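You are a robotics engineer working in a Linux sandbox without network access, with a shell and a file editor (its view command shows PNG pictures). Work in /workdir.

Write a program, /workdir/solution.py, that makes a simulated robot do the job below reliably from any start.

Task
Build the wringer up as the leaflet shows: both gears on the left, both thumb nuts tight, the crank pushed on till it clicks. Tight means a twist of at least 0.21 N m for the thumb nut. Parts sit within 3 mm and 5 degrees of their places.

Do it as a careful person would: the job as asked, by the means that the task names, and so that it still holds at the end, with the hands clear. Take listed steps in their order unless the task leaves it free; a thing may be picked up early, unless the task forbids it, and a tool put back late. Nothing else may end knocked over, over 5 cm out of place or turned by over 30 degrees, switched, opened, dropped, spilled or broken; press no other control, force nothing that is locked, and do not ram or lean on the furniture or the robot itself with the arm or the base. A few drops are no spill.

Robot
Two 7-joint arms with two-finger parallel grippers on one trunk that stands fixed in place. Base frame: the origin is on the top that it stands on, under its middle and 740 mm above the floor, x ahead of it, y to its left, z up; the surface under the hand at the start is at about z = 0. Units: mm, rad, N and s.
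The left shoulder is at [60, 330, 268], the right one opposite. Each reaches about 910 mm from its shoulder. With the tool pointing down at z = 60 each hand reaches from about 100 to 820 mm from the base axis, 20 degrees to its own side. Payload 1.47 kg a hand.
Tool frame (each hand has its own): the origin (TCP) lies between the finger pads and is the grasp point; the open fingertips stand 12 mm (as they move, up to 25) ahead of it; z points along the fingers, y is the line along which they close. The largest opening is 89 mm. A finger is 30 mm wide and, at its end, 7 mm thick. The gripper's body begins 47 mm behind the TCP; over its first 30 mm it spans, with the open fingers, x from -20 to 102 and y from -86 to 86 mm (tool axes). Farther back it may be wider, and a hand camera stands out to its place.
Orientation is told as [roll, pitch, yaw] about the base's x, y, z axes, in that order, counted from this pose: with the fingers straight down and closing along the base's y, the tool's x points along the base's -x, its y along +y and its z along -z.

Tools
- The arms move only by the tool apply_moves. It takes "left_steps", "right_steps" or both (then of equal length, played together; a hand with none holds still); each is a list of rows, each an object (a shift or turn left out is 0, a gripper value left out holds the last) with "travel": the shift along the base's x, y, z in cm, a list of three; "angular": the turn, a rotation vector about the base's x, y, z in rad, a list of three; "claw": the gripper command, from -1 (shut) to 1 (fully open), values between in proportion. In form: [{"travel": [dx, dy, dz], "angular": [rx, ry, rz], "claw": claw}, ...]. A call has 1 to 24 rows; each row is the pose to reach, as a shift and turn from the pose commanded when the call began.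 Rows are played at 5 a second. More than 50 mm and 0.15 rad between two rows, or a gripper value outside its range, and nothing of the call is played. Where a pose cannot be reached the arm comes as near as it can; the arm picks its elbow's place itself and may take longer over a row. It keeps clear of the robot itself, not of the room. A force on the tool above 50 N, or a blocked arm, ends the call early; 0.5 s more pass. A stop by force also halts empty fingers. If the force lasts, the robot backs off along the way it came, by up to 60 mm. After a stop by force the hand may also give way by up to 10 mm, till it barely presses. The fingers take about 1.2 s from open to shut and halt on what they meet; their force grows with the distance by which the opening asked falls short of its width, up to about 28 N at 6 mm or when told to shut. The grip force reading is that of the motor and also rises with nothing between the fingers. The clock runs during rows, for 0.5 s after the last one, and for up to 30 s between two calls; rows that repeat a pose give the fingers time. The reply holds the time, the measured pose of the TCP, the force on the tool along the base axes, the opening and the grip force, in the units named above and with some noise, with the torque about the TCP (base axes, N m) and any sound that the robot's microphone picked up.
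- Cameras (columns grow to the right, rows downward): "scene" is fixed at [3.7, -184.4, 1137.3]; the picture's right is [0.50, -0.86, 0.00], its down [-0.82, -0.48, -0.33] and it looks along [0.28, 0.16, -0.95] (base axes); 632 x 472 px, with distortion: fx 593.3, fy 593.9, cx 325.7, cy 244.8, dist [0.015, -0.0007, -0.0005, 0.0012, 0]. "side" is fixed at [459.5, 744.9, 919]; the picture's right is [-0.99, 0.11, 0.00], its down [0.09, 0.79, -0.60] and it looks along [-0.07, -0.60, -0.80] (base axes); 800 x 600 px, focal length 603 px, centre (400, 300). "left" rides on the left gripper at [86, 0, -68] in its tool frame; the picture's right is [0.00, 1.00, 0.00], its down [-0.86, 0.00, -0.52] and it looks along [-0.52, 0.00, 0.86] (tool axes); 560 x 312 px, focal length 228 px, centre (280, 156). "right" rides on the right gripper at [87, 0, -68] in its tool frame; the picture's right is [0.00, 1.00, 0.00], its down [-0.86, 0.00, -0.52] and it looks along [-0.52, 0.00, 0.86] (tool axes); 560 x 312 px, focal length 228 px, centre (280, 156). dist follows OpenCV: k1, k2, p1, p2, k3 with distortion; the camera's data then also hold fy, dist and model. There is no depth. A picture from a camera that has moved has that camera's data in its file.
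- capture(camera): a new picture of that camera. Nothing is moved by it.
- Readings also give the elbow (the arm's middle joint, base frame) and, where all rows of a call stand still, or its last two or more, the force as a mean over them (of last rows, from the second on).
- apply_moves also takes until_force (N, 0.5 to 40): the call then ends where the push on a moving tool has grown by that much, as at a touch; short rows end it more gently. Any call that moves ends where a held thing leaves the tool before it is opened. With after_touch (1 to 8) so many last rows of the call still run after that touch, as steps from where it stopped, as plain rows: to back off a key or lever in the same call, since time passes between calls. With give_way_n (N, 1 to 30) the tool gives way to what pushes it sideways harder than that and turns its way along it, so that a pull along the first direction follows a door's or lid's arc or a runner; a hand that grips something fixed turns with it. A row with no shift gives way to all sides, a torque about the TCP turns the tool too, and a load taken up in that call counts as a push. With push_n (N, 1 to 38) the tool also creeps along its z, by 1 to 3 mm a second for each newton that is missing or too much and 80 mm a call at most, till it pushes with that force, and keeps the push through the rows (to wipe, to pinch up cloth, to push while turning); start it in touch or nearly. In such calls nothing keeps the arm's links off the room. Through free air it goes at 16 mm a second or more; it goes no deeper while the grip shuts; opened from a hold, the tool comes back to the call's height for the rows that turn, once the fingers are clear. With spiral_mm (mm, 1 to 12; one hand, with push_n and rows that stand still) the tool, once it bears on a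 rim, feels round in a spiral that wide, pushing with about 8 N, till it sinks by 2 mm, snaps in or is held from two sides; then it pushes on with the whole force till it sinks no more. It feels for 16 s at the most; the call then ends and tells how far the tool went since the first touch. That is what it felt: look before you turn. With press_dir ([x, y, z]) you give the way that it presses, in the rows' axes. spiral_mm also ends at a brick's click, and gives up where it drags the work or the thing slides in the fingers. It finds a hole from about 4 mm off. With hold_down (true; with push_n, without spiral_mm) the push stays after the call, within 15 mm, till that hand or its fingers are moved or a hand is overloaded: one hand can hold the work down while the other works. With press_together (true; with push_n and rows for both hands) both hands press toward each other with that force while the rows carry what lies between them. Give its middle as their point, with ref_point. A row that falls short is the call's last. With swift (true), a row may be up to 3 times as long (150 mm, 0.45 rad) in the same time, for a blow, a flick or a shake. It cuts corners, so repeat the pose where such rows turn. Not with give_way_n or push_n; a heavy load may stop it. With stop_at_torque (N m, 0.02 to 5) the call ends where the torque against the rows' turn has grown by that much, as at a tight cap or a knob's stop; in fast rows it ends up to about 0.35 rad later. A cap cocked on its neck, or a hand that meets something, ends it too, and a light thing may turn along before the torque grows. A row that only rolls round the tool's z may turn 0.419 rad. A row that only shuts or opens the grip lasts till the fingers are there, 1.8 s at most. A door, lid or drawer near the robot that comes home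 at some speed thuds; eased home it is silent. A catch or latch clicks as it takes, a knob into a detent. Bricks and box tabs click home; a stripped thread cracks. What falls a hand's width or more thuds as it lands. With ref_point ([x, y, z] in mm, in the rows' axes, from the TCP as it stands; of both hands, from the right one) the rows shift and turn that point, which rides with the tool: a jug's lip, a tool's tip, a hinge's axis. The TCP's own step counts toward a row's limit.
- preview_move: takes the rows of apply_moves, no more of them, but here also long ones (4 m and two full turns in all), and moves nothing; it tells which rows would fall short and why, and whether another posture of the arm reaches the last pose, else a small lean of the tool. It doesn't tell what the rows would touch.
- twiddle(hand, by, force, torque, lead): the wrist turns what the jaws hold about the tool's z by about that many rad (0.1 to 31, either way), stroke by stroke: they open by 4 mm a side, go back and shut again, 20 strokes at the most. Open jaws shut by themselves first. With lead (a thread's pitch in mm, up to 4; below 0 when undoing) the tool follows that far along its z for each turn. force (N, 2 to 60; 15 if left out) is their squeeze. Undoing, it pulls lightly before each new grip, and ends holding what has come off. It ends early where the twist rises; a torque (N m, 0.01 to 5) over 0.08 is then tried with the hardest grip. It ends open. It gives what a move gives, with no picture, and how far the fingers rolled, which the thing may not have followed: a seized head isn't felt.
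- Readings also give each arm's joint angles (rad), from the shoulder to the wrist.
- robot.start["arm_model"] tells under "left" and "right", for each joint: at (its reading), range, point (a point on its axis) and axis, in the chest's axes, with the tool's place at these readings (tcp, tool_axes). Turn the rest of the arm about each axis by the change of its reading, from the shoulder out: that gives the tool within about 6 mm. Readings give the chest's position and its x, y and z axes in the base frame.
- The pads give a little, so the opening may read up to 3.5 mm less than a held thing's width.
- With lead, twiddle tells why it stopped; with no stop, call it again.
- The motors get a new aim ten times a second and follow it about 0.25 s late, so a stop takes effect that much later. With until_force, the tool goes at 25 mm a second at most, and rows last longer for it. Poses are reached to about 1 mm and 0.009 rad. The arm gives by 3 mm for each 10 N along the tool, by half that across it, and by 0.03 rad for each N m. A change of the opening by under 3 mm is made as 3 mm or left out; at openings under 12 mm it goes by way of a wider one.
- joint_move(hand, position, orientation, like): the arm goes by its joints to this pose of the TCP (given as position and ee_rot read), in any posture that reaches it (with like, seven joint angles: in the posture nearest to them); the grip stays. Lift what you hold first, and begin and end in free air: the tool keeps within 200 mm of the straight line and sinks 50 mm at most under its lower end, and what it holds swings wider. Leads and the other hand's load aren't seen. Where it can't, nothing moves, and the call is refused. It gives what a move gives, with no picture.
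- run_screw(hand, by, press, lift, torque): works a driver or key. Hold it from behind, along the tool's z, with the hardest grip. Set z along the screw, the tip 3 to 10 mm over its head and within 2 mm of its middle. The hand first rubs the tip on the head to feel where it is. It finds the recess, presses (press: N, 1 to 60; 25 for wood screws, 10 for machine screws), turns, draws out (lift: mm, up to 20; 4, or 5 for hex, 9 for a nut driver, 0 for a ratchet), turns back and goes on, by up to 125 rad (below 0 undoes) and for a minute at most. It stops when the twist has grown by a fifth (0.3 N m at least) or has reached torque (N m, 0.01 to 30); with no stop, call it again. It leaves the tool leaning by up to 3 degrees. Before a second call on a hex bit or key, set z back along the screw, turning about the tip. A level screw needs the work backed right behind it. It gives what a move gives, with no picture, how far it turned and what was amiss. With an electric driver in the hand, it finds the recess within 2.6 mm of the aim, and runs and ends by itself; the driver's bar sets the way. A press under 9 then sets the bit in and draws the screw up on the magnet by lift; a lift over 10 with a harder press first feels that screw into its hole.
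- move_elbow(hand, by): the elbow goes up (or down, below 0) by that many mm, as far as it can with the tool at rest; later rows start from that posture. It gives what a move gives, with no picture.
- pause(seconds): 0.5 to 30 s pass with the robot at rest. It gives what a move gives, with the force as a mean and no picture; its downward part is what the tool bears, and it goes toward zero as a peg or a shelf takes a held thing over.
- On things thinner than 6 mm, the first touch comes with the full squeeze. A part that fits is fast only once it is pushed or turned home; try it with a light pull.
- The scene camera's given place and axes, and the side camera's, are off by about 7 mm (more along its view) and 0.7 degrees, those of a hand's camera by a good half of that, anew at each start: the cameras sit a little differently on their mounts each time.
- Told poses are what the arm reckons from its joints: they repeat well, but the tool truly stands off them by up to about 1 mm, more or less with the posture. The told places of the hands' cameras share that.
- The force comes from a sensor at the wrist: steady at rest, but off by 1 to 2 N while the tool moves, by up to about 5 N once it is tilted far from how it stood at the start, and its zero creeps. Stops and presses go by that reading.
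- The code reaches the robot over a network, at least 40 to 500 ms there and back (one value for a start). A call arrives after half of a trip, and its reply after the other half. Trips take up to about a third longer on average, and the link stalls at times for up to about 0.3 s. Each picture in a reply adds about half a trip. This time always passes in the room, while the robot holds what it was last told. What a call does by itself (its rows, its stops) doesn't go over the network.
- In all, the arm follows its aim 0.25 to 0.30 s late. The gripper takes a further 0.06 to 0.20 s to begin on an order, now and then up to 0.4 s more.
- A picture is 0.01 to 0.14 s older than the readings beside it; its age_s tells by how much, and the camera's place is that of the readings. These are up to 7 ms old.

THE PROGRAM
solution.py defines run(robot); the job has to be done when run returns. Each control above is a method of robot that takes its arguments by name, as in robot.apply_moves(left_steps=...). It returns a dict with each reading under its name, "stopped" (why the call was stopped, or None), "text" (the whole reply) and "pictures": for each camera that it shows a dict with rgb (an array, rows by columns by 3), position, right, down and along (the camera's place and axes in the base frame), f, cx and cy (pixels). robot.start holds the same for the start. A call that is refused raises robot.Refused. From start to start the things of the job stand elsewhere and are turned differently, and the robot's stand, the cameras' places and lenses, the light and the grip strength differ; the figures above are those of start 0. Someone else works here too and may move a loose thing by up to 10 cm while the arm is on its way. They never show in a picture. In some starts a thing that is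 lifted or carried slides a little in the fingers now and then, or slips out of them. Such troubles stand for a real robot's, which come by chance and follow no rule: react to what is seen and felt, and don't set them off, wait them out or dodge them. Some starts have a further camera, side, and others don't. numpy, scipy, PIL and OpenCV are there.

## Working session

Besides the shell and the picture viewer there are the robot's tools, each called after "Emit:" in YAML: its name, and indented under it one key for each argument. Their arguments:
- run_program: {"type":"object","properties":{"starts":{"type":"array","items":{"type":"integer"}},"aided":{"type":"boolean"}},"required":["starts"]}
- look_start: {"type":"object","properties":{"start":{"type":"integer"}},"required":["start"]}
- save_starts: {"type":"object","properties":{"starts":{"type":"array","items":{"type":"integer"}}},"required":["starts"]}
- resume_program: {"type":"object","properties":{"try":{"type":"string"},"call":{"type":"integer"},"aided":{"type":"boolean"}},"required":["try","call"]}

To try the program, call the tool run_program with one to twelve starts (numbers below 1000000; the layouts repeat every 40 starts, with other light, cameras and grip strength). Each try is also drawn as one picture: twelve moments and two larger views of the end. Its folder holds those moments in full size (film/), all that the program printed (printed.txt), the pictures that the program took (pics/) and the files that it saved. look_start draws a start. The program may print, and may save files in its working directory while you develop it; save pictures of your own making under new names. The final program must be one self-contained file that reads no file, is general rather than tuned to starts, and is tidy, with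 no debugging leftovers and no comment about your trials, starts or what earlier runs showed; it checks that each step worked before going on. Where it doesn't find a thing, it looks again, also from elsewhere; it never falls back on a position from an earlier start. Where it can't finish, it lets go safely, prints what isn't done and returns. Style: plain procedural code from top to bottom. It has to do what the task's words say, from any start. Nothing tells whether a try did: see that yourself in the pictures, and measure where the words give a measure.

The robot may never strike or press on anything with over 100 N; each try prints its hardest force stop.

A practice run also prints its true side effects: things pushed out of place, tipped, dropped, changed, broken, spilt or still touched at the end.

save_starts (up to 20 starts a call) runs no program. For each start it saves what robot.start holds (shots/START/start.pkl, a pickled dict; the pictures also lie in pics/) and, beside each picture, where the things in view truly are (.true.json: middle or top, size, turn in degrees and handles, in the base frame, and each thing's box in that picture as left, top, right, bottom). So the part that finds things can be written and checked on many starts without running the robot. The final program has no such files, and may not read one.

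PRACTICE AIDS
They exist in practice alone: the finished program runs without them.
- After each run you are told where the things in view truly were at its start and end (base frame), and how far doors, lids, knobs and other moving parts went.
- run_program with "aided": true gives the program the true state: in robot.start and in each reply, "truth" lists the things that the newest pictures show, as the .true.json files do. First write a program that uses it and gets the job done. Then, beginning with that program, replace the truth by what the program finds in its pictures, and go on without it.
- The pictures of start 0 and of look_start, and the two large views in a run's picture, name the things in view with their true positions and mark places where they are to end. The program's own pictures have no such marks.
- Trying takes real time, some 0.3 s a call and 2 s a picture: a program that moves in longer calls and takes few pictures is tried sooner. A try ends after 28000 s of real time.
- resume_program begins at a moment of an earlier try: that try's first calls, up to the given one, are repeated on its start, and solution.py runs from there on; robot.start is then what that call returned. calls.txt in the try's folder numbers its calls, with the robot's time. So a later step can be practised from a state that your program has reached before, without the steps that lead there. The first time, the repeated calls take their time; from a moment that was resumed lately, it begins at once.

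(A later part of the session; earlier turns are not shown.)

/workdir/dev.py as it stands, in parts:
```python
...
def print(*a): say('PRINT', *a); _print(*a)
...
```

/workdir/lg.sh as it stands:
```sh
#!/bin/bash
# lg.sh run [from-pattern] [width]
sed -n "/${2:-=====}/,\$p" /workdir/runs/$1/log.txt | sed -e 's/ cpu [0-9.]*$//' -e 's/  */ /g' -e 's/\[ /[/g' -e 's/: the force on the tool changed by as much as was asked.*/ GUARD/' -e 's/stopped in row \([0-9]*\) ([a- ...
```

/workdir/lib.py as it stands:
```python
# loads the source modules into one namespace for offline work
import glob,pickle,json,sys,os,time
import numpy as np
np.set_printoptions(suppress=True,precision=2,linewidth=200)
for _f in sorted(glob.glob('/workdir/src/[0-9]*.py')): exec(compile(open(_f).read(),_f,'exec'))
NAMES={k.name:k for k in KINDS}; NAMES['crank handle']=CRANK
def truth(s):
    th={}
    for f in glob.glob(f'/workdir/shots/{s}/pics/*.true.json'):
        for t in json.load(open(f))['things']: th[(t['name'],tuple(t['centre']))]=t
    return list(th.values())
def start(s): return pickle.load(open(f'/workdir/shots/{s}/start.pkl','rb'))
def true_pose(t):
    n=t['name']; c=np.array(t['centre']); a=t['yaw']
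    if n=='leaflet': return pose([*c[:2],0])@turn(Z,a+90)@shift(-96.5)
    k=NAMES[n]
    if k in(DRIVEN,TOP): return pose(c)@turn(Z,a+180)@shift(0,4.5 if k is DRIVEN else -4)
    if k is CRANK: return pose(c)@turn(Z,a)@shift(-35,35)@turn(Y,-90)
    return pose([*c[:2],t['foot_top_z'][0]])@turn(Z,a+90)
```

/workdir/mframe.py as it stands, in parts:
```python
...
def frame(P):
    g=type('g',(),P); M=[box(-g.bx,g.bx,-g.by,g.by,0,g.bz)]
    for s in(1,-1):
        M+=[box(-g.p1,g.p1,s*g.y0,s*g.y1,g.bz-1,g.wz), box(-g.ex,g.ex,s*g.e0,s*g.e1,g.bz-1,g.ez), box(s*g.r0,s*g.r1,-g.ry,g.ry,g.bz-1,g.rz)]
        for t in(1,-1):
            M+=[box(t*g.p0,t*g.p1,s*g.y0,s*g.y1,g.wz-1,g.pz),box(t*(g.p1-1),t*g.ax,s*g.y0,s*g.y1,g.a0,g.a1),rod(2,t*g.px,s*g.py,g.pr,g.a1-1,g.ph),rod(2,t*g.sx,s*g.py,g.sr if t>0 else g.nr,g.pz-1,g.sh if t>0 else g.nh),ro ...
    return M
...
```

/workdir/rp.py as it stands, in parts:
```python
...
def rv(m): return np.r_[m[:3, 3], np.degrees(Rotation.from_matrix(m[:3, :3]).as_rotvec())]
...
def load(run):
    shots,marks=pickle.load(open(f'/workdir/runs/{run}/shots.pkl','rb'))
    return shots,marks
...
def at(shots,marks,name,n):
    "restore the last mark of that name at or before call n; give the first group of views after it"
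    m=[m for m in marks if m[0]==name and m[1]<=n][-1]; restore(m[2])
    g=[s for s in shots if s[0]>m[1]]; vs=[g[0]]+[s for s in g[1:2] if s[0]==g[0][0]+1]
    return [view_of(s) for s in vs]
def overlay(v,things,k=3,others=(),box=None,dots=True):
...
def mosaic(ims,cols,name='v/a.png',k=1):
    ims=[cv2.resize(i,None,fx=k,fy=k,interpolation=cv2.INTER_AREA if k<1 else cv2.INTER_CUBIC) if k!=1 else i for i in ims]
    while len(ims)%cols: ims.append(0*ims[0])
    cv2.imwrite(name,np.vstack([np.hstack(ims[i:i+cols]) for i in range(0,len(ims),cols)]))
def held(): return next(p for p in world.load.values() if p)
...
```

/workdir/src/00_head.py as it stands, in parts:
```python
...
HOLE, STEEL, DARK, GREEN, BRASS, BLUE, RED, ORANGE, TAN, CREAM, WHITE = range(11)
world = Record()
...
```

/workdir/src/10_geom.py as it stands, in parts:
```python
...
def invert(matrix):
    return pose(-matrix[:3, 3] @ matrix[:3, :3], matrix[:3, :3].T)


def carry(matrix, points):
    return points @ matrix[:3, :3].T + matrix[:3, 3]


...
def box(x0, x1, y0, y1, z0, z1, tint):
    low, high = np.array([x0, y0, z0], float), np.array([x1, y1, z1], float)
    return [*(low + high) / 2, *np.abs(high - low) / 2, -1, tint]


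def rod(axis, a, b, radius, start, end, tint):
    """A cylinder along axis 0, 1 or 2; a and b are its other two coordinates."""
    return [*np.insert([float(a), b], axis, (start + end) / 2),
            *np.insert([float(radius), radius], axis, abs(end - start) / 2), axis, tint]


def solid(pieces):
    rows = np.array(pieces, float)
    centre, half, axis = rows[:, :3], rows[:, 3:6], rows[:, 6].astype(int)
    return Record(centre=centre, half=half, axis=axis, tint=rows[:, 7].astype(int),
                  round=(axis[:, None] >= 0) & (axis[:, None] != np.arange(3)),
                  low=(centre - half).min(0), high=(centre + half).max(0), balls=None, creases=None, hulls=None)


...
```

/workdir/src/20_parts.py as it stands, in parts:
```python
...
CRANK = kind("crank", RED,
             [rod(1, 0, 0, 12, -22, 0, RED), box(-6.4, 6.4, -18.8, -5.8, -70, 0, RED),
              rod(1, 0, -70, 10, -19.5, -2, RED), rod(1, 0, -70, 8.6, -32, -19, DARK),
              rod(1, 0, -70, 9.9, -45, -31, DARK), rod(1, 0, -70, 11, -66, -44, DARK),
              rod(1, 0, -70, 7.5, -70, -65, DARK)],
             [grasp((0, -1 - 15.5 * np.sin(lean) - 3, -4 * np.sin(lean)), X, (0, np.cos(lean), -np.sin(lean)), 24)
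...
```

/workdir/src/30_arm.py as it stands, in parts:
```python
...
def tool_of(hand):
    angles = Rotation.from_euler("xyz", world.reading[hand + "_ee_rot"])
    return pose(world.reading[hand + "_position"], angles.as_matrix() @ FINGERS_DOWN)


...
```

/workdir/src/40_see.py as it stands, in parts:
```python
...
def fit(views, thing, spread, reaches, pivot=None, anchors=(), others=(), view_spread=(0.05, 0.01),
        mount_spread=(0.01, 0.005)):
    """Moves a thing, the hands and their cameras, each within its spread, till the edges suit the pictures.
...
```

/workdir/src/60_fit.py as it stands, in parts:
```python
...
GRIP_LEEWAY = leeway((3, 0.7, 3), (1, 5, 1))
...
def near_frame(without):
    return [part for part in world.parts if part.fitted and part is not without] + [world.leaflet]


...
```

```bash
cd /workdir; for d in runs/009* runs/01[0-3]*; do echo "$d picks $(grep -c 'pick_up' $d/log.txt) : $(grep -h 'left the tool' $d/log.txt | cut -c1-90 | tr '\n' ';')"; done; grep -h "PRINT" runs/01[2-3]*/log.txt | sed 's/^[^P]*//' | sort | uniq -c | sort -rn | head -40; grep -h measure_grip runs/013*/log.txt | awk '{ $1="";$2=""; print }' | sed 's/\[ */[/g' | awk '{gsub(/[\[\]]/,""); if ($6*$6+$7*$7+$8*$8>9 || $10*$10>16) print}' | cut -c1-150
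```

```text
runs/009_start0 picks 0 : 
runs/009_start8 picks 0 : 
runs/010_start0 picks 4 : 
runs/010_start8 picks 3 : 
runs/011_start0 picks  : 
runs/012_start0 picks 10 : 
runs/012_start10 picks 5 : 
runs/012_start12 picks 11 : 
runs/012_start8 picks 13 : [532 1122]    apply_moves right [333.0, -681.7, 49.3] [-0.7, -0.1, 0.4] 0.0 | stopped in r;[595 1397]    joint_move right [420.6, -474.1, 477.5] [-1.8, -1.4, 0.3] 17.6 | heard: thud;
runs/013_start0 picks 11 : 
runs/013_start10 picks 9 : 
runs/013_start27 picks 21 : [922 2375]    joint_move left [393.6, 288.4, 114.7] [-0.3, 1.0, 0.3] 0.0 | heard: thud / s;[963 2457]    apply_moves left [410.0, 257.3, 89.1] [0.0, -1.2, -0.4] 0.0 | stopped in row;
runs/013_start34 picks 1 : 
runs/013_start38 picks 1 : 
runs/013_start8 picks 14 : [537 1307]    apply_moves right [279.8, -577.3, 98.9] [-1.8, -0.1, 0.1] 0.0 | stopped in r;[598 1482]    joint_move left [248.2, -248.5, 181.5] [0.4, -0.3, 1.3] 6.3 | stopped (left ;
      9 PRINT right thumb nut: the fingers met something on their way to the thumb nut
      9 PRINT far feed board: the feed board can't be taken where it lies
      7 PRINT right spring: the pressure spring can't be taken where it lies
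      5 PRINT right spring: the fingers met something on their way to the pressure spring
      4 PRINT right thumb nut: no clear way for the left arm
      3 PRINT left thumb nut: the fingers met something on their way to the thumb nut
      3 PRINT left pressure block: no clear way for the left arm
      2 PRINT right thumb nut: the thumb nut left the right hand
      2 PRINT right spring: the pressure spring is not where it was
      2 PRINT left thumb nut: no clear way for the right arm
      2 PRINT left pressure block: the pressure block was not caught
      2 PRINT crank: the crank left the left hand
      1 PRINT top roller: the top roller touched before its entry
      1 PRINT right pressure block: the pressure block was not caught
      1 PRINT near feed board: the feed board left the left hand
      1 PRINT near feed board: no clear way for the right arm
      1 PRINT left spring: the left spring did not go in
      1 PRINT drip pan: the fingers met something on their way to the drip pan
      1 PRINT Giving up: the right thumb nut could not be fitted. Not done: right thumb nut, near feed board, far feed board, crank.
      1 PRINT Giving up: the right spring could not be fitted. Not done: right spring, top bar, left thumb nut, right thumb nut, near feed board, far feed board, crank.
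      1 PRINT Giving up: the far feed board could not be fitted. Not done: far feed board, crank.
      1 PRINT 8 [   1.9 -155.8   95.9] [0.9, -2.0, 0.0]
      1 PRINT 38 [   2.  -151.3   95.8] [2.7, -0.9, -0.8]
      1 PRINT 25 [   2.2 -153.5   96.1] [3.3, 2.8, -0.4]
      1 PRINT 16 [   1.9 -153.5   96.1] [3.0, 2.6, -0.7]
  measure_grip 2 sup 0.51 change -1.9 -0.2 0.1 -0.3 8.2 0.1 at 1.1 110.8 164. 13.1 0.5 -179.2 ERR 0.7 1.3 0.5 yaw 158.0 tilt 1 cpu 1.1
  measure_grip 2 sup 0.48 change -1.5 -0.4 0.1 -0.6 4.4 0.  at 0.9 110.5 164.1 7.1 1. -179.4 ERR 1.1 0.9 0.7 yaw 158.0 tilt 9 cpu 1.0
  measure_grip 2 sup 0.50 change 0.4 0. -0.7 -0.4 -4.9 -0.2 at 1.7 110.4 163.3 7.4 -0.9 179.7 ERR 2.3 1.9 -0.1 yaw 157.0 tilt 14 cpu 1.0
  measure_grip 2 sup 0.96 change 0.3 -1. -2.4 0.3 -5.2 0.1 at 0.7 -1.1 209.4 0.3 -5.1 0.1 ERR 0.2 0.4 -2.  yaw -90.0 tilt 0 cpu 0.4
  measure_grip 2 sup 0.93 change -0.7 -0.2 2.3 -0.1 4.9 0.  at -0.9 -0. 190.5 -0. 4.8 0.1 ERR -0.5 0.5 0.1 yaw -90.0 tilt 5 cpu 0.4
  measure_grip 2 sup 0.84 change 0.2 0.9 -4.4 -0.2 0.1 0.4 at -0. -109.1 206.7 -0.3 0.4 0.5 ERR 0.2 0.1 -0.3 yaw -90.0 tilt 0 cpu 1.4
  measure_grip 2 sup 0.76 change 1.4 1. -0. 0.2 -6.3 0.2 at -1.4 108.2 211.8 9.8 0.4 179.6 ERR -0.3 -0.8 0.6 yaw 38.0 tilt 1 cpu 1.0
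  measure_grip 2 sup 0.80 change -1. 2.8 -0.9 0.3 2.1 -0.3 at -0.8 2.6 21.2 0.1 1.7 -0.2 ERR 0.1 -1.2 0.6 yaw -90.0 tilt 1 cpu 1.6
  measure_grip 2 sup 0.93 change 0.3 -0.4 -4.2 -0.2 -0.6 -0.2 at 0.8 -109.9 206.6 0.8 -0.2 179.5 ERR -0.3 -0.1 0.8 yaw 90.0 tilt 1 cpu 1.1
  measure_grip 2 sup 0.85 change -0.7 0.2 1.1 0.2 -6.6 0.  at -0.9 110.2 164.9 0.5 -6.7 0.2 ERR -2.1 0.1 1.4 yaw 21.0 tilt 1 cpu 1.0
  measure_grip 2 sup 0.92 change 0.1 -0.4 0.7 -0. -4.5 0.  at -0.7 109.9 165.4 -0. -4.6 0.1 ERR -2.5 -0. 2.9 yaw 21.0 tilt 6 cpu 0.4
  measure_grip 2 sup 0.75 change -0.4 -0.2 1.6 0.5 -6.9 0.1 at -0.8 110. 165.8 0.3 -7. 0.1 ERR -3. -0. 5.3 yaw 22.0 tilt 10 cpu 1.3
  measure_grip 2 sup 0.82 change 0.3 0.1 -1.8 0.2 4.5 -0.1 at -4.3 109.7 161.8 -0.1 4.6 -0.1 ERR -2.7 -0.2 5.3 yaw 23.0 tilt 18 cpu 1.4
  measure_grip 2 sup 0.94 change -0.7 3.1 -0.9 0.2 0.2 0.  at -1.2 3.4 222.7 0.2 0.1 0.2 ERR -0.2 0.5 -0.8 yaw 1.0 tilt 90 cpu 0.4
  measure_grip 2 sup 0.74 change -0.3 -0.2 -0.3 -0.4 -5.3 -0.1 at 0.9 110.1 212.1 7.9 -0.6 179.6 ERR -0.3 0.7 -0.3 yaw 83.0 tilt 0 cpu 0.9grep: runs/011_start0/log.txt: No such file or directory
grep: runs/011_start0/log.txt: No such file or directory
```

```bash
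cd /workdir; ./lg.sh 013_start8 "===== near feed" 200 | head -60; tail -5 runs/013_start0/log.txt | cut -c1-250;  ./lg.sh 013_start0 "===== left spring" 200 | head -70
```

```text
[584 1451] ===== near feed board
[595 1472] pick_up feed board left sup 0.99 moved [-0.1 -0.9 0.3] width 42.0 cost 0.2 lean 1
[598 1482] joint_move left [248.2, -248.5, 181.5] [0.4, -0.3, 1.3] 6.3 | stopped (left hand): the held thing left the tool; the commanded pose is now the measured one
[598 1483] PRINT near feed board: the feed board left the left hand
[598 1483] ===== near feed board
[609 1503] pick_up feed board left sup 0.99 moved [-0.2 -0.5 0.2] width 42.0 cost 0.2 lean 0
[613 1523] post_watcher ['right', 'left'] cam [-68. -189. 323.]
[616 1524] mg 2 sup 0.99 change [-0.2 1.4 -0.2 0.1 -0.3 -0.1] at [-82.7 2. 155.8 0.3 -24.7 -0.1] 
[621 1531] mg 2 sup 0.96 change [-0.3 -0.1 0. 0.1 0. 0. ] at [-61.5 -0.4 106.8 -0. -24.4 0. ] 
[623 1534] insert at [-57.9 -0.1 97.2 -0. -24.4 0. ] F [0.1, -0.5, 0.8]
[629 1540] inspect [-0.2 -0.3 -0.1] [0.2 -0.1 0.1] sup 0.86 
[629 1540] ===== far feed board
[637 1558] identify 1 views at [225. -254.2]: feed board 0.99 [224.5 -253.2 3.8] up [-0. 0. 1.]
[637 1558] find_again feed board
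[637 1558] plan_relay False
[637 1558] PRINT far feed board: the feed board can't be taken where it lies
[637 1558] ===== far feed board
[643 1569] identify 1 views at [225. -256.7]: feed board 0.99 [224.4 -253.4 3.7] up [-0. 0. 1.]
[643 1569] find_again feed board
[643 1569] plan_relay False
[643 1569] PRINT far feed board: the feed board can't be taken where it lies
[643 1569] ===== far feed board
[649 1581] identify 1 views at [225. -256.7]: feed board 0.99 [224.4 -253.4 3.9] up [-0. -0. 1.]
[649 1581] find_again feed board
[649 1581] plan_relay False
[649 1581] PRINT far feed board: the feed board can't be taken where it lies
[649 1581] ===== far feed board
[655 1593] identify 1 views at [225. -256.7]: feed board 0.99 [224.4 -253.7 3.7] up [0. 0. 1.]
[655 1593] find_again feed board
[655 1593] plan_relay False
[655 1593] PRINT far feed board: the feed board can't be taken where it lies
[655 1593] ===== far feed board
[661 1604] identify 1 views at [225. -256.7]: feed board 0.99 [224.3 -253.5 3.8] up [-0. -0. 1.]
[661 1604] find_again feed board
[661 1604] plan_relay False
[661 1604] PRINT far feed board: the feed board can't be taken where it lies
[661 1604] ===== far feed board
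[667 1616] identify 1 views at [225. -256.7]: feed board 0.99 [224.2 -253.4 3.9] up [-0. -0. 1.]
[667 1616] find_again feed board
[667 1616] plan_relay False
[667 1616] PRINT far feed board: the feed board can't be taken where it lies
[667 1616] ===== far feed board
[673 1628] identify 1 views at [225. -256.7]: feed board 0.99 [224.3 -253.2 3.8] up [0. 0. 1.]
[673 1628] find_again feed board
[673 1628] plan_relay False
[673 1628] PRINT far feed board: the feed board can't be taken where it lies
[673 1628] ===== far feed board
[679 1639] identify 1 views at [225. -254.2]: feed board 0.99 [224.4 -253.5 3.6] up [0. 0. 1.]
[679 1639] find_again feed board
[679 1639] plan_relay False
[679 1639] PRINT far feed board: the feed board can't be taken where it lies
[679 1639] PRINT Giving up: the far feed board could not be fitted. Not done: far feed board, crank.
[682 1647] END real 1770
[628 1444] find_again thumb nut cpu 5.6
[634 1457]    apply_moves left [170.0, -292.4, 86.5] [0.3, -0.6, 0.6] 42.8 | left hand out of reach, approached as far as the arm can: row 4 (row 4: the arm would meet the robot's body; short by 10.0 mm and 0.0 rad)
[634 1459] PRINT right thumb nut: the fingers met something on their way to the thumb nut
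[635 1460] PRINT Giving up: the right thumb nut could not be fitted. Not done: right thumb nut, near feed board, far feed board, crank.
[638 1467] END real 1559 cpu 297
[377 791] ===== left spring
[388 816] pick_up pressure spring left sup 0.85 moved [0.4 -0.3 -0. ] width 15.7 cost 0.1 lean 0
[392 833] post_watcher ['right', 'left'] cam [-34. 52. 209.]
[395 834] mg 2 sup 0.59 change [-1.3 -1.2 0.5 -0.9 1. 0. ] at [1.1 111.2 212.1 -1.3 -1.5 179.7] ERR [-0.1 0.5 0.8] yaw 158.0 tilt 0
[400 840] mg 2 sup 0.51 change [-1.9 -0.2 0.1 -0.3 8.2 0.1] at [1.1 110.8 164. 13.1 0.5 -179.2] ERR [0.7 1.3 0.5] yaw 158.0 tilt 1
[402 843] am left [341.9, 160.0, 186.0] [0.5, -0.9, 0.3] 15.7 | row 5 GUARD
[406 848] mg 2 sup 0.48 change [-1.5 -0.4 0.1 -0.6 4.4 0. ] at [0.9 110.5 164.1 7.1 1. -179.4] ERR [1.1 0.9 0.7] yaw 158.0 tilt 9
[408 850] am left [343.0, 159.5, 188.0] [0.4, -1.5, 1.5] 15.7 | row 4 GUARD
[412 854] mg 2 sup 0.46 change [-0.2 -0.1 -0.1 -0.4 0.2 -0. ] at [-0.8 110. 163.6 -0.4 -0.6 179.6] ERR [2. 1.5 0.2] yaw 157.0 tilt 14
[415 858] am left [345.8, 160.5, 180.0] [2.2, 0.8, 0.6] 15.7 | row 5 GUARD
[419 863] mg 2 sup 0.50 change [0.4 0. -0.7 -0.4 -4.9 -0.2] at [1.7 110.4 163.3 7.4 -0.9 179.7] ERR [2.3 1.9 -0.1] yaw 157.0 tilt 14
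[423 867] mg 2 sup 0.43 change [0.6 0.2 0.2 -0.1 -0.6 -0.1] at [0. 109.8 165.2 0.3 0.2 180. ] ERR [0.9 1.4 -0.2] yaw 158.0 tilt 8
[426 870] am left [340.1, 160.5, 182.5] [3.6, 0.1, 1.2] 15.7 | row 5 GUARD
[430 875] mg 2 sup 0.46 change [0.5 0.3 -0.2 -0.2 -0.6 -0.1] at [-4.6 109.4 162.9 -1. 0.4 -180. ] ERR [0.4 0.9 -0.5] yaw 158.0 tilt 2
[434 879] mg 2 sup 0.45 change [-1.1 0.3 0.2 -0.2 0.3 -0. ] at [-1.7 109.9 164.1 0.3 -0. 180. ] ERR [1.2 0.5 -0.3] yaw 158.0 tilt 3
[437 882] am left [339.1, 159.9, 187.3] [0.1, -0.8, 1.5] 15.7 | row 5 GUARD
[441 886] mg 2 sup 0.47 change [0. -0.5 0.1 -0.6 -0.2 -0.1] at [-1.6 108.8 163.7 0.5 -1.1 179.8] ERR [1.4 0.3 0.4] yaw 158.0 tilt 3
[444 890] am left [340.0, 162.2, 179.5] [0.0, -1.0, 0.2] 15.7 | row 5 GUARD
[444 892] insert at [-0.4 110.8 144. 0.1 0.1 180. ] F [0.0, -1.0, 0.2]
[450 898] inspect [-1.8 -0.2 -1. ] [-1. -0.4 -0. ] sup 0.66 ERR [-0.5 0.5 -0.4] yaw 158.0 tilt 5
[450 898] ===== right spring
[462 923] pick_up pressure spring left sup 0.90 moved [0. 0. 0.] width 15.7 cost 0.1 lean 0
[464 937] post_watcher ['right', 'left'] cam [71. 20. 209.]
[467 938] mg 2 sup 0.40 change [-1.5 -0.3 -1.3 -0.7 1. 0.1] at [0.3 -109.9 210.2 -1.4 -1.1 179.8] ERR [-0.7 0.5 -1.3] yaw 157.0 tilt 0
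[472 946] mg 2 sup 0.28 change [0. 0. 0. 0. 0. 0.] at [0.3 -109.4 163.7 0.2 0.3 -179.7] ERR [-0.5 0.2 -1.8] yaw 157.0 tilt 1
[474 950] insert at [-0.3 -110. 140.7 0.2 0.3 -179.7] F [0.2, -0.9, 0.4]
[480 956] inspect [-1.3 0.3 -0.5] [-0.8 -1.6 -0. ] sup 0.59 ERR [0.1 0. 0. ] yaw 157.0 tilt 5
[480 956] ===== top bar
[490 976] pick_up top bar right sup 0.99 moved [-0.5 1. -0. ] width 56.0 cost 0.2 lean 0
[496 1002] post_watcher ['left', 'right'] cam [24. 334. 221.]
[499 1003] mg 2 sup 0.96 change [0.3 -1. -2.4 0.3 -5.2 0.1] at [0.7 -1.1 209.4 0.3 -5.1 0.1] ERR [0.2 0.4 -2. ] yaw -90.0 tilt 0
[504 1009] mg 2 sup 0.93 change [-0.7 -0.2 2.3 -0.1 4.9 0. ] at [-0.9 -0. 190.5 -0. 4.8 0.1] ERR [-0.5 0.5 0.1] yaw -90.0 tilt 5
[508 1012] mg 2 sup 0.83 change [-0.1 0. 0.2 -0. 0.5 -0. ] at [0.3 -0.2 188.8 0.1 0.4 -0. ] ERR [-0.6 0.4 0.4] yaw -90.0 tilt 1
[510 1014] am right [340.6, 51.9, 183.0] [-0.3, 0.4, -3.0] 56.0 | row 7 GUARD
[510 1016] insert at [-0. -0. 161.6 0. -0.2 -0. ] F [-0.3, 0.4, -3.0]
[516 1023] inspect [0.4 0.1 1.3] [0.1 -0. 0. ] sup 0.92 ERR [-0.6 0.7 -0.1] yaw -90.0 tilt 0
[516 1023] ===== left thumb nut
[529 1055] pick_up thumb nut left sup 0.74 moved [0.2 0.3 -0. ] width 26.9 cost 0.2 lean 0
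[535 1074] post_watcher ['right', 'left'] cam [15. 366. 233.]
[538 1076] mg 2 sup 0.87 change [-0.1 -0.5 -0.1 0.3 1. 0. ] at [20.3 109.5 213. -1.3 0.8 149.9] ERR [0.1 0.2 -0.8] yaw -31.0 tilt 0
[543 1082] mg 2 sup 0.76 change [-0.6 -0.4 0.6 0. 1.6 0. ] at [20.6 110.7 188.9 -2.3 0.4 149.9] ERR [0.3 0.3 0. ] yaw -31.0 tilt 1
[545 1085] insert at [20.5 109.7 180.7 0.2 0.1 150. ] F [-0.1, -0.8, 0.0]
[546 1085] twiddle left [359.8, 160.3, 204.7] [-0.2, -0.8, 0.5] 41.2 | fingers rolled: 18.361 / strokes: 7
[547 1150] twiddle left [360.8, 158.8, 202.4] [0.0, -0.6, 0.4] 41.2 | fingers rolled: 15.882 / strokes: 6
[548 1212] twiddle left [360.1, 159.1, 201.0] [0.2, -1.1, 0.2] 41.2 | fingers rolled: 7.365 / strokes: 8 / stopped: the twist at the wrist rose to the torque asked for
[554 1286] inspect [-0.4 -0.2 0.8] [-0.4 1.5 -0. ] sup 0.80 ERR [-0.4 0.4 -1.1] yaw -70.0 tilt 0
[554 1286] ===== right thumb nut
[555 1290] route none
[559 1302] REFUSED joint_move left it found no way there; nothing moved
[559 1302] from [-0.0, -0.45, 0.47, 2.38, 0.18, 1.22, 1.61] to [1.39, 0.67, 0.01, 1.43, -0.01, 1.04, -0.7] other [1.23, -0.17, -1.82, 1.51, -0.02, 1.89, 0.72] [170.7 -293.1 112.9 -90. 155.9 0.1]
[559 1302] preview left hand would fall short: row 1 (row 1: the arm would meet the robot's body; short by 256.0 mm and 1.484 rad; no clear posture reaches the last pose from here; it does with the to
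[561 1305] REFUSED joint_move left it found no way there; nothing moved
[561 1305] from [0.37, -0.16, 0.19, 1.95, 0.37, 1.43, 1.34] to [1.39, 0.67, 0.01, 1.43, -0.01, 1.04, -0.7] other [1.23, -0.17, -1.82, 1.51, -0.02, 1.89, 0.72] [170.7 -293.1 112.9 -90. 155.9 0.1]
[561 1305] preview left hand would fall short: row 1 (row 1: the arm would meet the other arm; short by 4.0 mm and 0.017 rad; no clear posture reaches the last pose from here; it does with the tool tu
[562 1305] PRINT right thumb nut: no clear way for the left arm
[562 1305] ===== right thumb nut
[567 1312] am left [170.5, -292.8, 100.4] [0.0, -0.7, 0.4] 43.1 | left hand out of reach, approached as far as the arm can: row 2 (row 2: the arm would meet the robot's body; short by 6.0 mm and 0.0 r
[567 1314] PRINT right thumb nut: the fingers met something on their way to the thumb nut
[568 1315] ===== right thumb nut
[579 1339] identify 1 views at [172.5 -294.3]: thumb nut 0.93 [170.3 -293.1 6.6] up [-0. 0. 1.]
[579 1339] find_again thumb nut
[581 1346] REFUSED joint_move left it found no way there; nothing moved
[581 1346] from [1.21, 0.33, 0.15, 1.61, -0.34, 0.98, -0.53] to [1.16, 0.69, 0.32, 1.43, -0.23, 1.06, -0.57] other [1.26, -0.18, -1.84, 1.5, -0.02, 1.9, 0.72] [170.4 -293.1 112.9 -90. 155.9 0.1]
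[581 1346] preview left hand would fall short: row 1 (row 1: the arm would meet the robot's body; short by 11.0 mm and 0.017 rad; no clear posture reaches the last pose from here; it does with the too
[583 1348] REFUSED joint_move left it found no way there; nothing moved
[583 1348] from [1.14, 0.41, 0.15, 1.6, -0.2, 0.92, -0.49] to [1.16, 0.69, 0.32, 1.43, -0.23, 1.06, -0.57] other [1.26, -0.18, -1.84, 1.5, -0.02, 1.9, 0.72] [170.4 -293.1 112.9 -90. 155.9 0.1]
[583 1348] preview left hand would fall short: row 1 (row 1: the arm would meet the other arm; short by 5.0 mm and 0.017 rad; no clear posture reaches the last pose from here; it does with the tool tu
[584 1348] PRINT right thumb nut: no clear way for the left arm
[584 1348] ===== right thumb nut
[585 1352] REFUSED joint_move left it found no way there; nothing moved
```

```bash
cd /workdir; grep -n "not caught\|drip pan: the fingers" runs/01[23]*/log.txt | cut -c1-140; cat > t_x.py <<'E'
from rp import *
def show(run,name,n0,n1):
    shots,marks=load(run)
    for sh in shots:
        if n0<=sh[0]<=n1: print(run,sh[0],sh[1],sh[3][sh[1]+'_position'],[t['centre'] for t in sh[4] or [] if t['name']==name])
show('013_start27','pressure block',374,402)
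show('013_start0','drip pan',120,175)
show('013_start10','drip pan',120,175)
E
python3 t_x.py; grep -h "twiddle" runs/01[23]*/log.txt | sed 's/^[^|]*|//' | sed 's/[0-9.]\+/N/g' | sort | uniq -c
```

```text
runs/012_start0/log.txt:81:[369 693] PRINT left pressure block: the pressure block was not caught
runs/013_start0/log.txt:67:[299 657] PRINT left pressure block: the pressure block was not caught
runs/013_start27/log.txt:121:[388 845] PRINT right pressure block: the pressure block was not caught
runs/013_start8/log.txt:26:[156 348] PRINT drip pan: the fingers met something on their way to the drip pan
013_start27 375 right [293.6, 92.7, 239.2] [[167.0, -295.0, 11.0], [289.0, 210.0, 141.0]]
013_start27 376 left [296.8, 209.7, 242.4] [[167.0, -295.0, 11.0], [289.0, 210.0, 141.0]]
013_start27 383 left [181.2, -288.1, 115.1] [[167.0, -295.0, 11.0], [289.0, 210.0, 141.0]]
013_start27 397 left [251.0, -294.8, 240.5] [[186.0, -358.0, 11.0], [289.0, 210.0, 141.0]]
013_start0 122 left [187.1, -111.4, 109.6] [[414.0, -258.0, 10.0]]
013_start0 125 left [179.7, -133.9, 112.7] [[414.0, -258.0, 10.0]]
013_start0 128 left [268.9, -271.5, 109.5] [[414.0, -258.0, 10.0]]
013_start0 131 left [195.1, -42.7, 109.1] [[414.0, -258.0, 10.0]]
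013_start0 136 left [447.3, -231.0, 117.0] [[414.0, -258.0, 10.0]]
013_start0 148 right [168.4, 48.7, 298.6] [[341.0, 49.0, 224.0]]
013_start0 149 left [380.6, 61.4, 246.5] [[341.0, 49.0, 224.0]]
013_start0 153 right [168.4, 48.6, 298.6] [[339.0, 51.0, 32.0]]
013_start0 154 left [378.3, 63.0, 54.8] [[339.0, 51.0, 32.0]]
013_start0 161 right [168.4, 48.6, 298.6] [[340.0, 50.0, 20.0]]
013_start0 162 left [379.4, 62.6, 246.4] [[340.0, 50.0, 20.0]]
013_start0 169 left [185.0, -141.3, 149.3] [[340.0, 50.0, 20.0]]
013_start10 121 right [477.6, -97.7, 121.2] [[402.0, -302.0, 10.0]]
013_start10 125 left [167.0, -57.5, 110.2] [[402.0, -302.0, 10.0]]
013_start10 129 left [155.5, -70.9, 111.8] [[402.0, -302.0, 10.0]]
013_start10 133 left [276.4, -409.8, 96.8] [[402.0, -302.0, 10.0]]
013_start10 137 right [68.5, -478.8, 110.4] [[402.0, -302.0, 10.0]]
013_start10 144 right [443.0, -307.9, 117.5] [[402.0, -302.0, 10.0]]
013_start10 156 left [165.3, -51.6, 297.8] [[340.0, -52.0, 225.0]]
013_start10 157 right [380.8, -62.0, 247.2] [[340.0, -52.0, 225.0]]
013_start10 161 left [165.4, -51.5, 297.7] [[339.0, -51.0, 32.0]]
013_start10 162 right [379.0, -61.3, 54.5] [[339.0, -51.0, 32.0]]
013_start10 165 left [165.4, -51.5, 297.7] [[339.0, -50.0, 32.0]]
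013_start10 166 right [379.8, -59.6, 54.3] [[339.0, -50.0, 32.0]]
013_start10 173 left [165.4, -51.5, 297.7] [[340.0, -50.0, 20.0]]
013_start10 174 right [380.2, -60.1, 246.8] [[340.0, -50.0, 20.0]]
     14  fingers rolled: N / strokes: N
      1  fingers rolled: N / strokes: N / stopped: the grip shut on nothing
      7  fingers rolled: N / strokes: N / stopped: the jaws are shut, and hold nothing
      7  fingers rolled: N / strokes: N / stopped: the twist at the wrist rose to the torque asked for
```

```bash
cd /workdir; cat > t_x.py <<'E'
from rp import *
shots,marks=load('013_start27')
ims=[]
for n in (1046,1051):
    vs=at(shots,marks,'measure_grip',n); p=held(); p.shape=CRANK.shape; tool=tool_of(p.hand); p.pose=tool@p.grip
    r=fit(vs,p,GRIP_LEEWAY,(5,3,2),tool,[world.frame],near_frame(p),(0.7,0.1),(0.3,0.03)); p.pose=r.pose
    print(rv(invert(world.frame.pose)@p.pose),r.support,[t for t in vs[0].truth if 'crank' in t['name']])
    for v in vs: ims.append(overlay(v,[p,world.frame],4,near_frame(p),(700,600)))
mosaic(ims,2)
E
python3 t_x.py
```

```text
[  -0.35 -196.94   90.74    2.94   -0.06   -0.71] 0.7245812880880123 [{'name': 'crank handle', 'centre': [290.0, -129.0, 54.0], 'size': [92.0, 24.0, 70.0], 'yaw': 106.0, 'tilt': 93, 'foot_top_z': [5.0, 102.0]}]
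[  -0.72 -151.36   90.57    1.87   -1.23   -0.83] 0.622321394519672 [{'name': 'crank handle', 'centre': [290.0, -84.0, 54.0], 'size': [92.0, 24.0, 70.0], 'yaw': 109.0, 'tilt': 91, 'foot_top_z': [7.0, 100.0]}]
```

View /workdir/v/a.png

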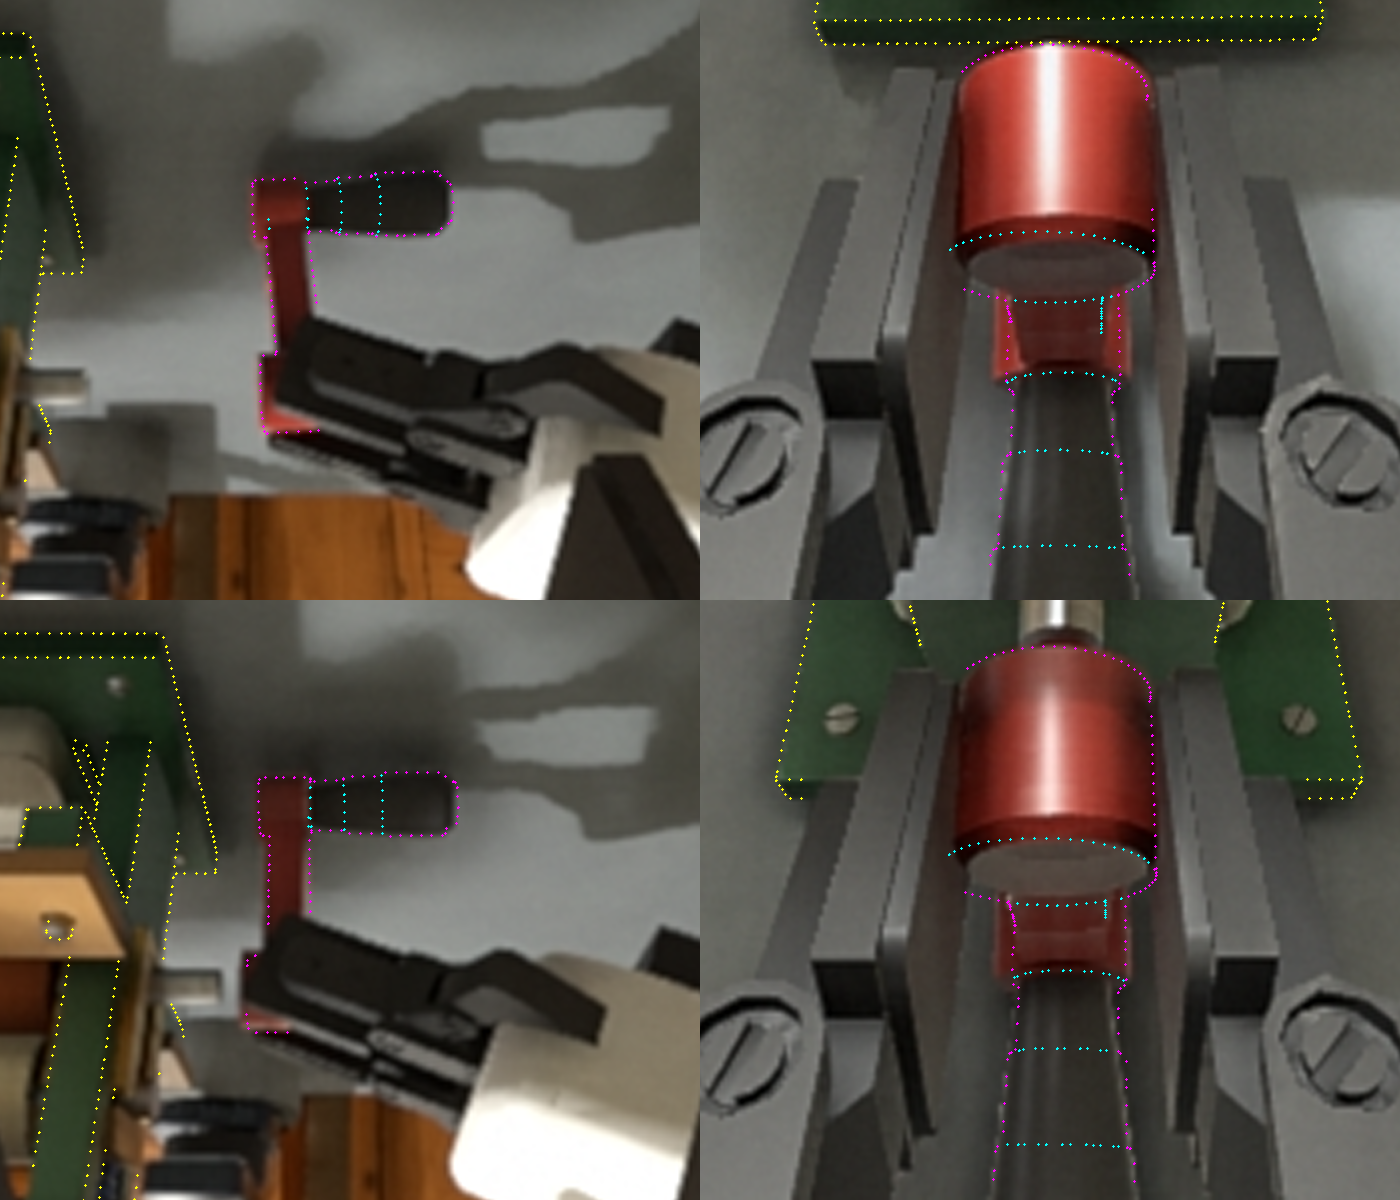

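```bash
cd /workdir; cat > t_x.py <<'E'
from rp import *
shots,marks=load('013_start27')
def crank(a=20.3,rc=10.3,e=22.3,f=1.0):
    return solid([rod(1, 0, 0, 12, -a, -f, RED), rod(1,0,0,rc,-e,-a+1,STEEL), rod(1,0,0,11,-2,0,RED), box(-6.4, 6.4, -18.8, -5.8, -70, 0, RED),
              rod(1, 0, -70, 10, -19.5, -2, RED), rod(1, 0, -70, 8.6, -32, -19, DARK),
              rod(1, 0, -70, 9.9, -45, -31, DARK), rod(1, 0, -70, 11, -66, -44, DARK),
              rod(1, 0, -70, 7.5, -70, -65, DARK)])
for name,sh in [('old',CRANK.shape),('new',crank()),('f0',crank(f=0.01)),('a19.5',crank(19.5,10.3,22,0.01)),('a21',crank(21,10.3,23,0.01)),('f1.5',crank(f=1.5))]:
  print(name)
  for n in (1046,1051,1055,1061,1065,1071,1075):
    vs=at(shots,marks,'measure_grip',n); p=held(); p.shape=sh; tool=tool_of(p.hand)
    if n==1046: g0=p.grip
    p.pose=tool@g0
    r=fit(vs,p,GRIP_LEEWAY,(6,4,3,2),tool,[world.frame],near_frame(p),(0.7,0.1),(0.3,0.03)); p.pose=r.pose
    t=[t for t in vs[0].truth if 'crank' in t['name']][0]
    print('  ',rv(invert(g0)@invert(tool)@p.pose),round(r.support,2),carry(p.pose,np.array([0,-35,-34]))-t['centre'],t['tilt'])
E
python3 t_x.py
```

```text
old
   [-0.71 -3.14  2.89  2.91 -0.22 -0.31] 0.72 [-1.26 -0.95  0.94] 93
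   [-0.72 -2.97  2.57  2.96 -0.7  -1.03] 0.64 [-1.04 -0.66  0.73] 91
   [-0.62 -2.    1.24  2.01 -0.64 -1.12] 0.56 [-0.47 -1.15 -0.07] 90
   [-1.29 -2.21  2.67  4.72 -0.26  0.16] 0.55 [-0.79 -1.3   0.52] 92
   [-1.06 -2.14  2.16  4.69 -0.27 -0.18] 0.57 [-0.67 -0.8   0.49] 89
   [-1.47 -1.43  1.47  7.96  0.98  1.02] 0.55 [-0.99 -0.12 -0.95] 93
   [-0.98 -2.69  3.06  8.97  0.5  -0.02] 0.55 [-1.13 -0.71  0.4 ] 90
new
   [ 0.   -3.34  4.18  3.27 -0.28 -0.92] 0.79 [-0.88 -0.92  2.02] 93
   [-0.35 -3.42  4.22  3.69 -0.6  -0.86] 0.72 [-0.63 -0.61  1.97] 91
   [-0.24 -3.43  4.04  3.53 -0.7  -0.97] 0.64 [ 0.1  -1.51  1.86] 90
   [-0.38 -3.27  4.84  6.17 -0.73 -1.08] 0.75 [-0.27 -1.31  1.88] 92
   [-0.27 -3.36  4.91  6.07 -0.85 -1.31] 0.67 [-0.11 -0.87  2.49] 89
   [-0.78 -3.8   5.26  9.54 -0.65 -0.54] 0.62 [-0.   -1.03  2.13] 93
   [-0.31 -3.91  5.66  9.69 -0.5  -0.64] 0.68 [-0.08 -1.01  2.69] 90
f0
   [-0.31 -3.21  2.91  2.98  0.04 -0.35] 0.78 [-1.05 -0.98  0.92] 93
   [-0.65 -3.05  2.67  3.05 -0.32 -0.22] 0.66 [-0.72 -0.69  0.78] 91
   [-0.42 -3.12  2.66  3.16 -0.42 -0.61] 0.62 [-0.05 -1.51  0.7 ] 90
   [-1.07 -2.94  3.46  5.56 -0.34  0.05] 0.64 [-0.57 -1.45  0.84] 92
   [-0.73 -2.93  3.34  5.55 -0.28 -0.18] 0.63 [-0.31 -0.94  1.2 ] 89
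   [-1.14 -3.52  4.25  9.36 -0.52 -0.19] 0.61 [-0.28 -0.99  1.2 ] 93
   [-0.62 -3.49  4.33  9.46 -0.21 -0.4 ] 0.65 [-0.49 -0.97  1.47] 90
a19.5
   [-0.05 -3.75  3.7   3.49 -0.25 -1.09] 0.75 [-1.05 -1.19  1.42] 93
   [-0.3  -3.84  3.76  3.89 -0.59 -1.1 ] 0.73 [-0.73 -0.92  1.4 ] 91
   [-0.27 -3.81  3.65  3.99 -0.64 -1.06] 0.64 [-0.02 -1.64  1.21] 90
   [-0.39 -3.71  4.54  6.5  -0.63 -1.21] 0.69 [-0.42 -1.56  1.41] 92
   [-0.39 -3.72  4.52  6.43 -0.83 -1.35] 0.67 [-0.26 -1.07  1.92] 89
   [-0.91 -4.34  5.24  9.99 -0.73 -0.52] 0.62 [-0.07 -1.29  1.91] 93
   [-0.25 -4.47  5.68 10.09 -0.61 -0.92] 0.64 [-0.11 -1.32  2.57] 90
a21
   [-0.64 -2.59  2.07  2.41  0.3   0.29] 0.75 [-1.15 -0.71  0.41] 93
   [-0.94 -2.43  1.91  2.46 -0.08  0.27] 0.68 [-0.86 -0.44  0.36] 91
   [-0.62 -2.25  1.54  2.42 -0.29 -0.39] 0.63 [-0.24 -1.15 -0.02] 90
   [-1.34 -2.17  2.54  4.77 -0.2   0.53] 0.62 [-0.66 -1.23  0.34] 92
   [-1.05 -2.14  2.32  4.84 -0.2  -0.06] 0.64 [-0.63 -0.69  0.55] 89
   [-1.23 -2.61  3.04  8.75 -0.3   0.06] 0.6 [-0.43 -0.61  0.26] 93
   [-0.91 -2.61  3.24  8.85 -0.03 -0.3 ] 0.68 [-0.88 -0.67  0.63] 90
f1.5
   [-0.07 -3.4   4.23  3.39 -0.27 -0.82] 0.79 [-0.89 -0.91  2.  ] 93
   [-0.34 -3.39  4.09  3.67 -0.55 -0.81] 0.72 [-0.62 -0.6   1.84] 91
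   [-0.27 -3.43  3.97  3.69 -0.62 -0.84] 0.63 [ 0.1  -1.41  1.7 ] 90
   [-0.42 -3.27  4.84  6.2  -0.58 -0.98] 0.71 [-0.35 -1.3   1.86] 92
   [-0.25 -3.33  4.83  6.1  -0.78 -1.28] 0.68 [-0.11 -0.84  2.39] 89
   [-1.15 -3.77  5.12  9.5  -0.83 -0.25] 0.64 [-0.1  -1.04  2.01] 93
   [-0.31 -3.93  5.69  9.69 -0.52 -0.61] 0.67 [-0.06 -1.03  2.73] 90
```

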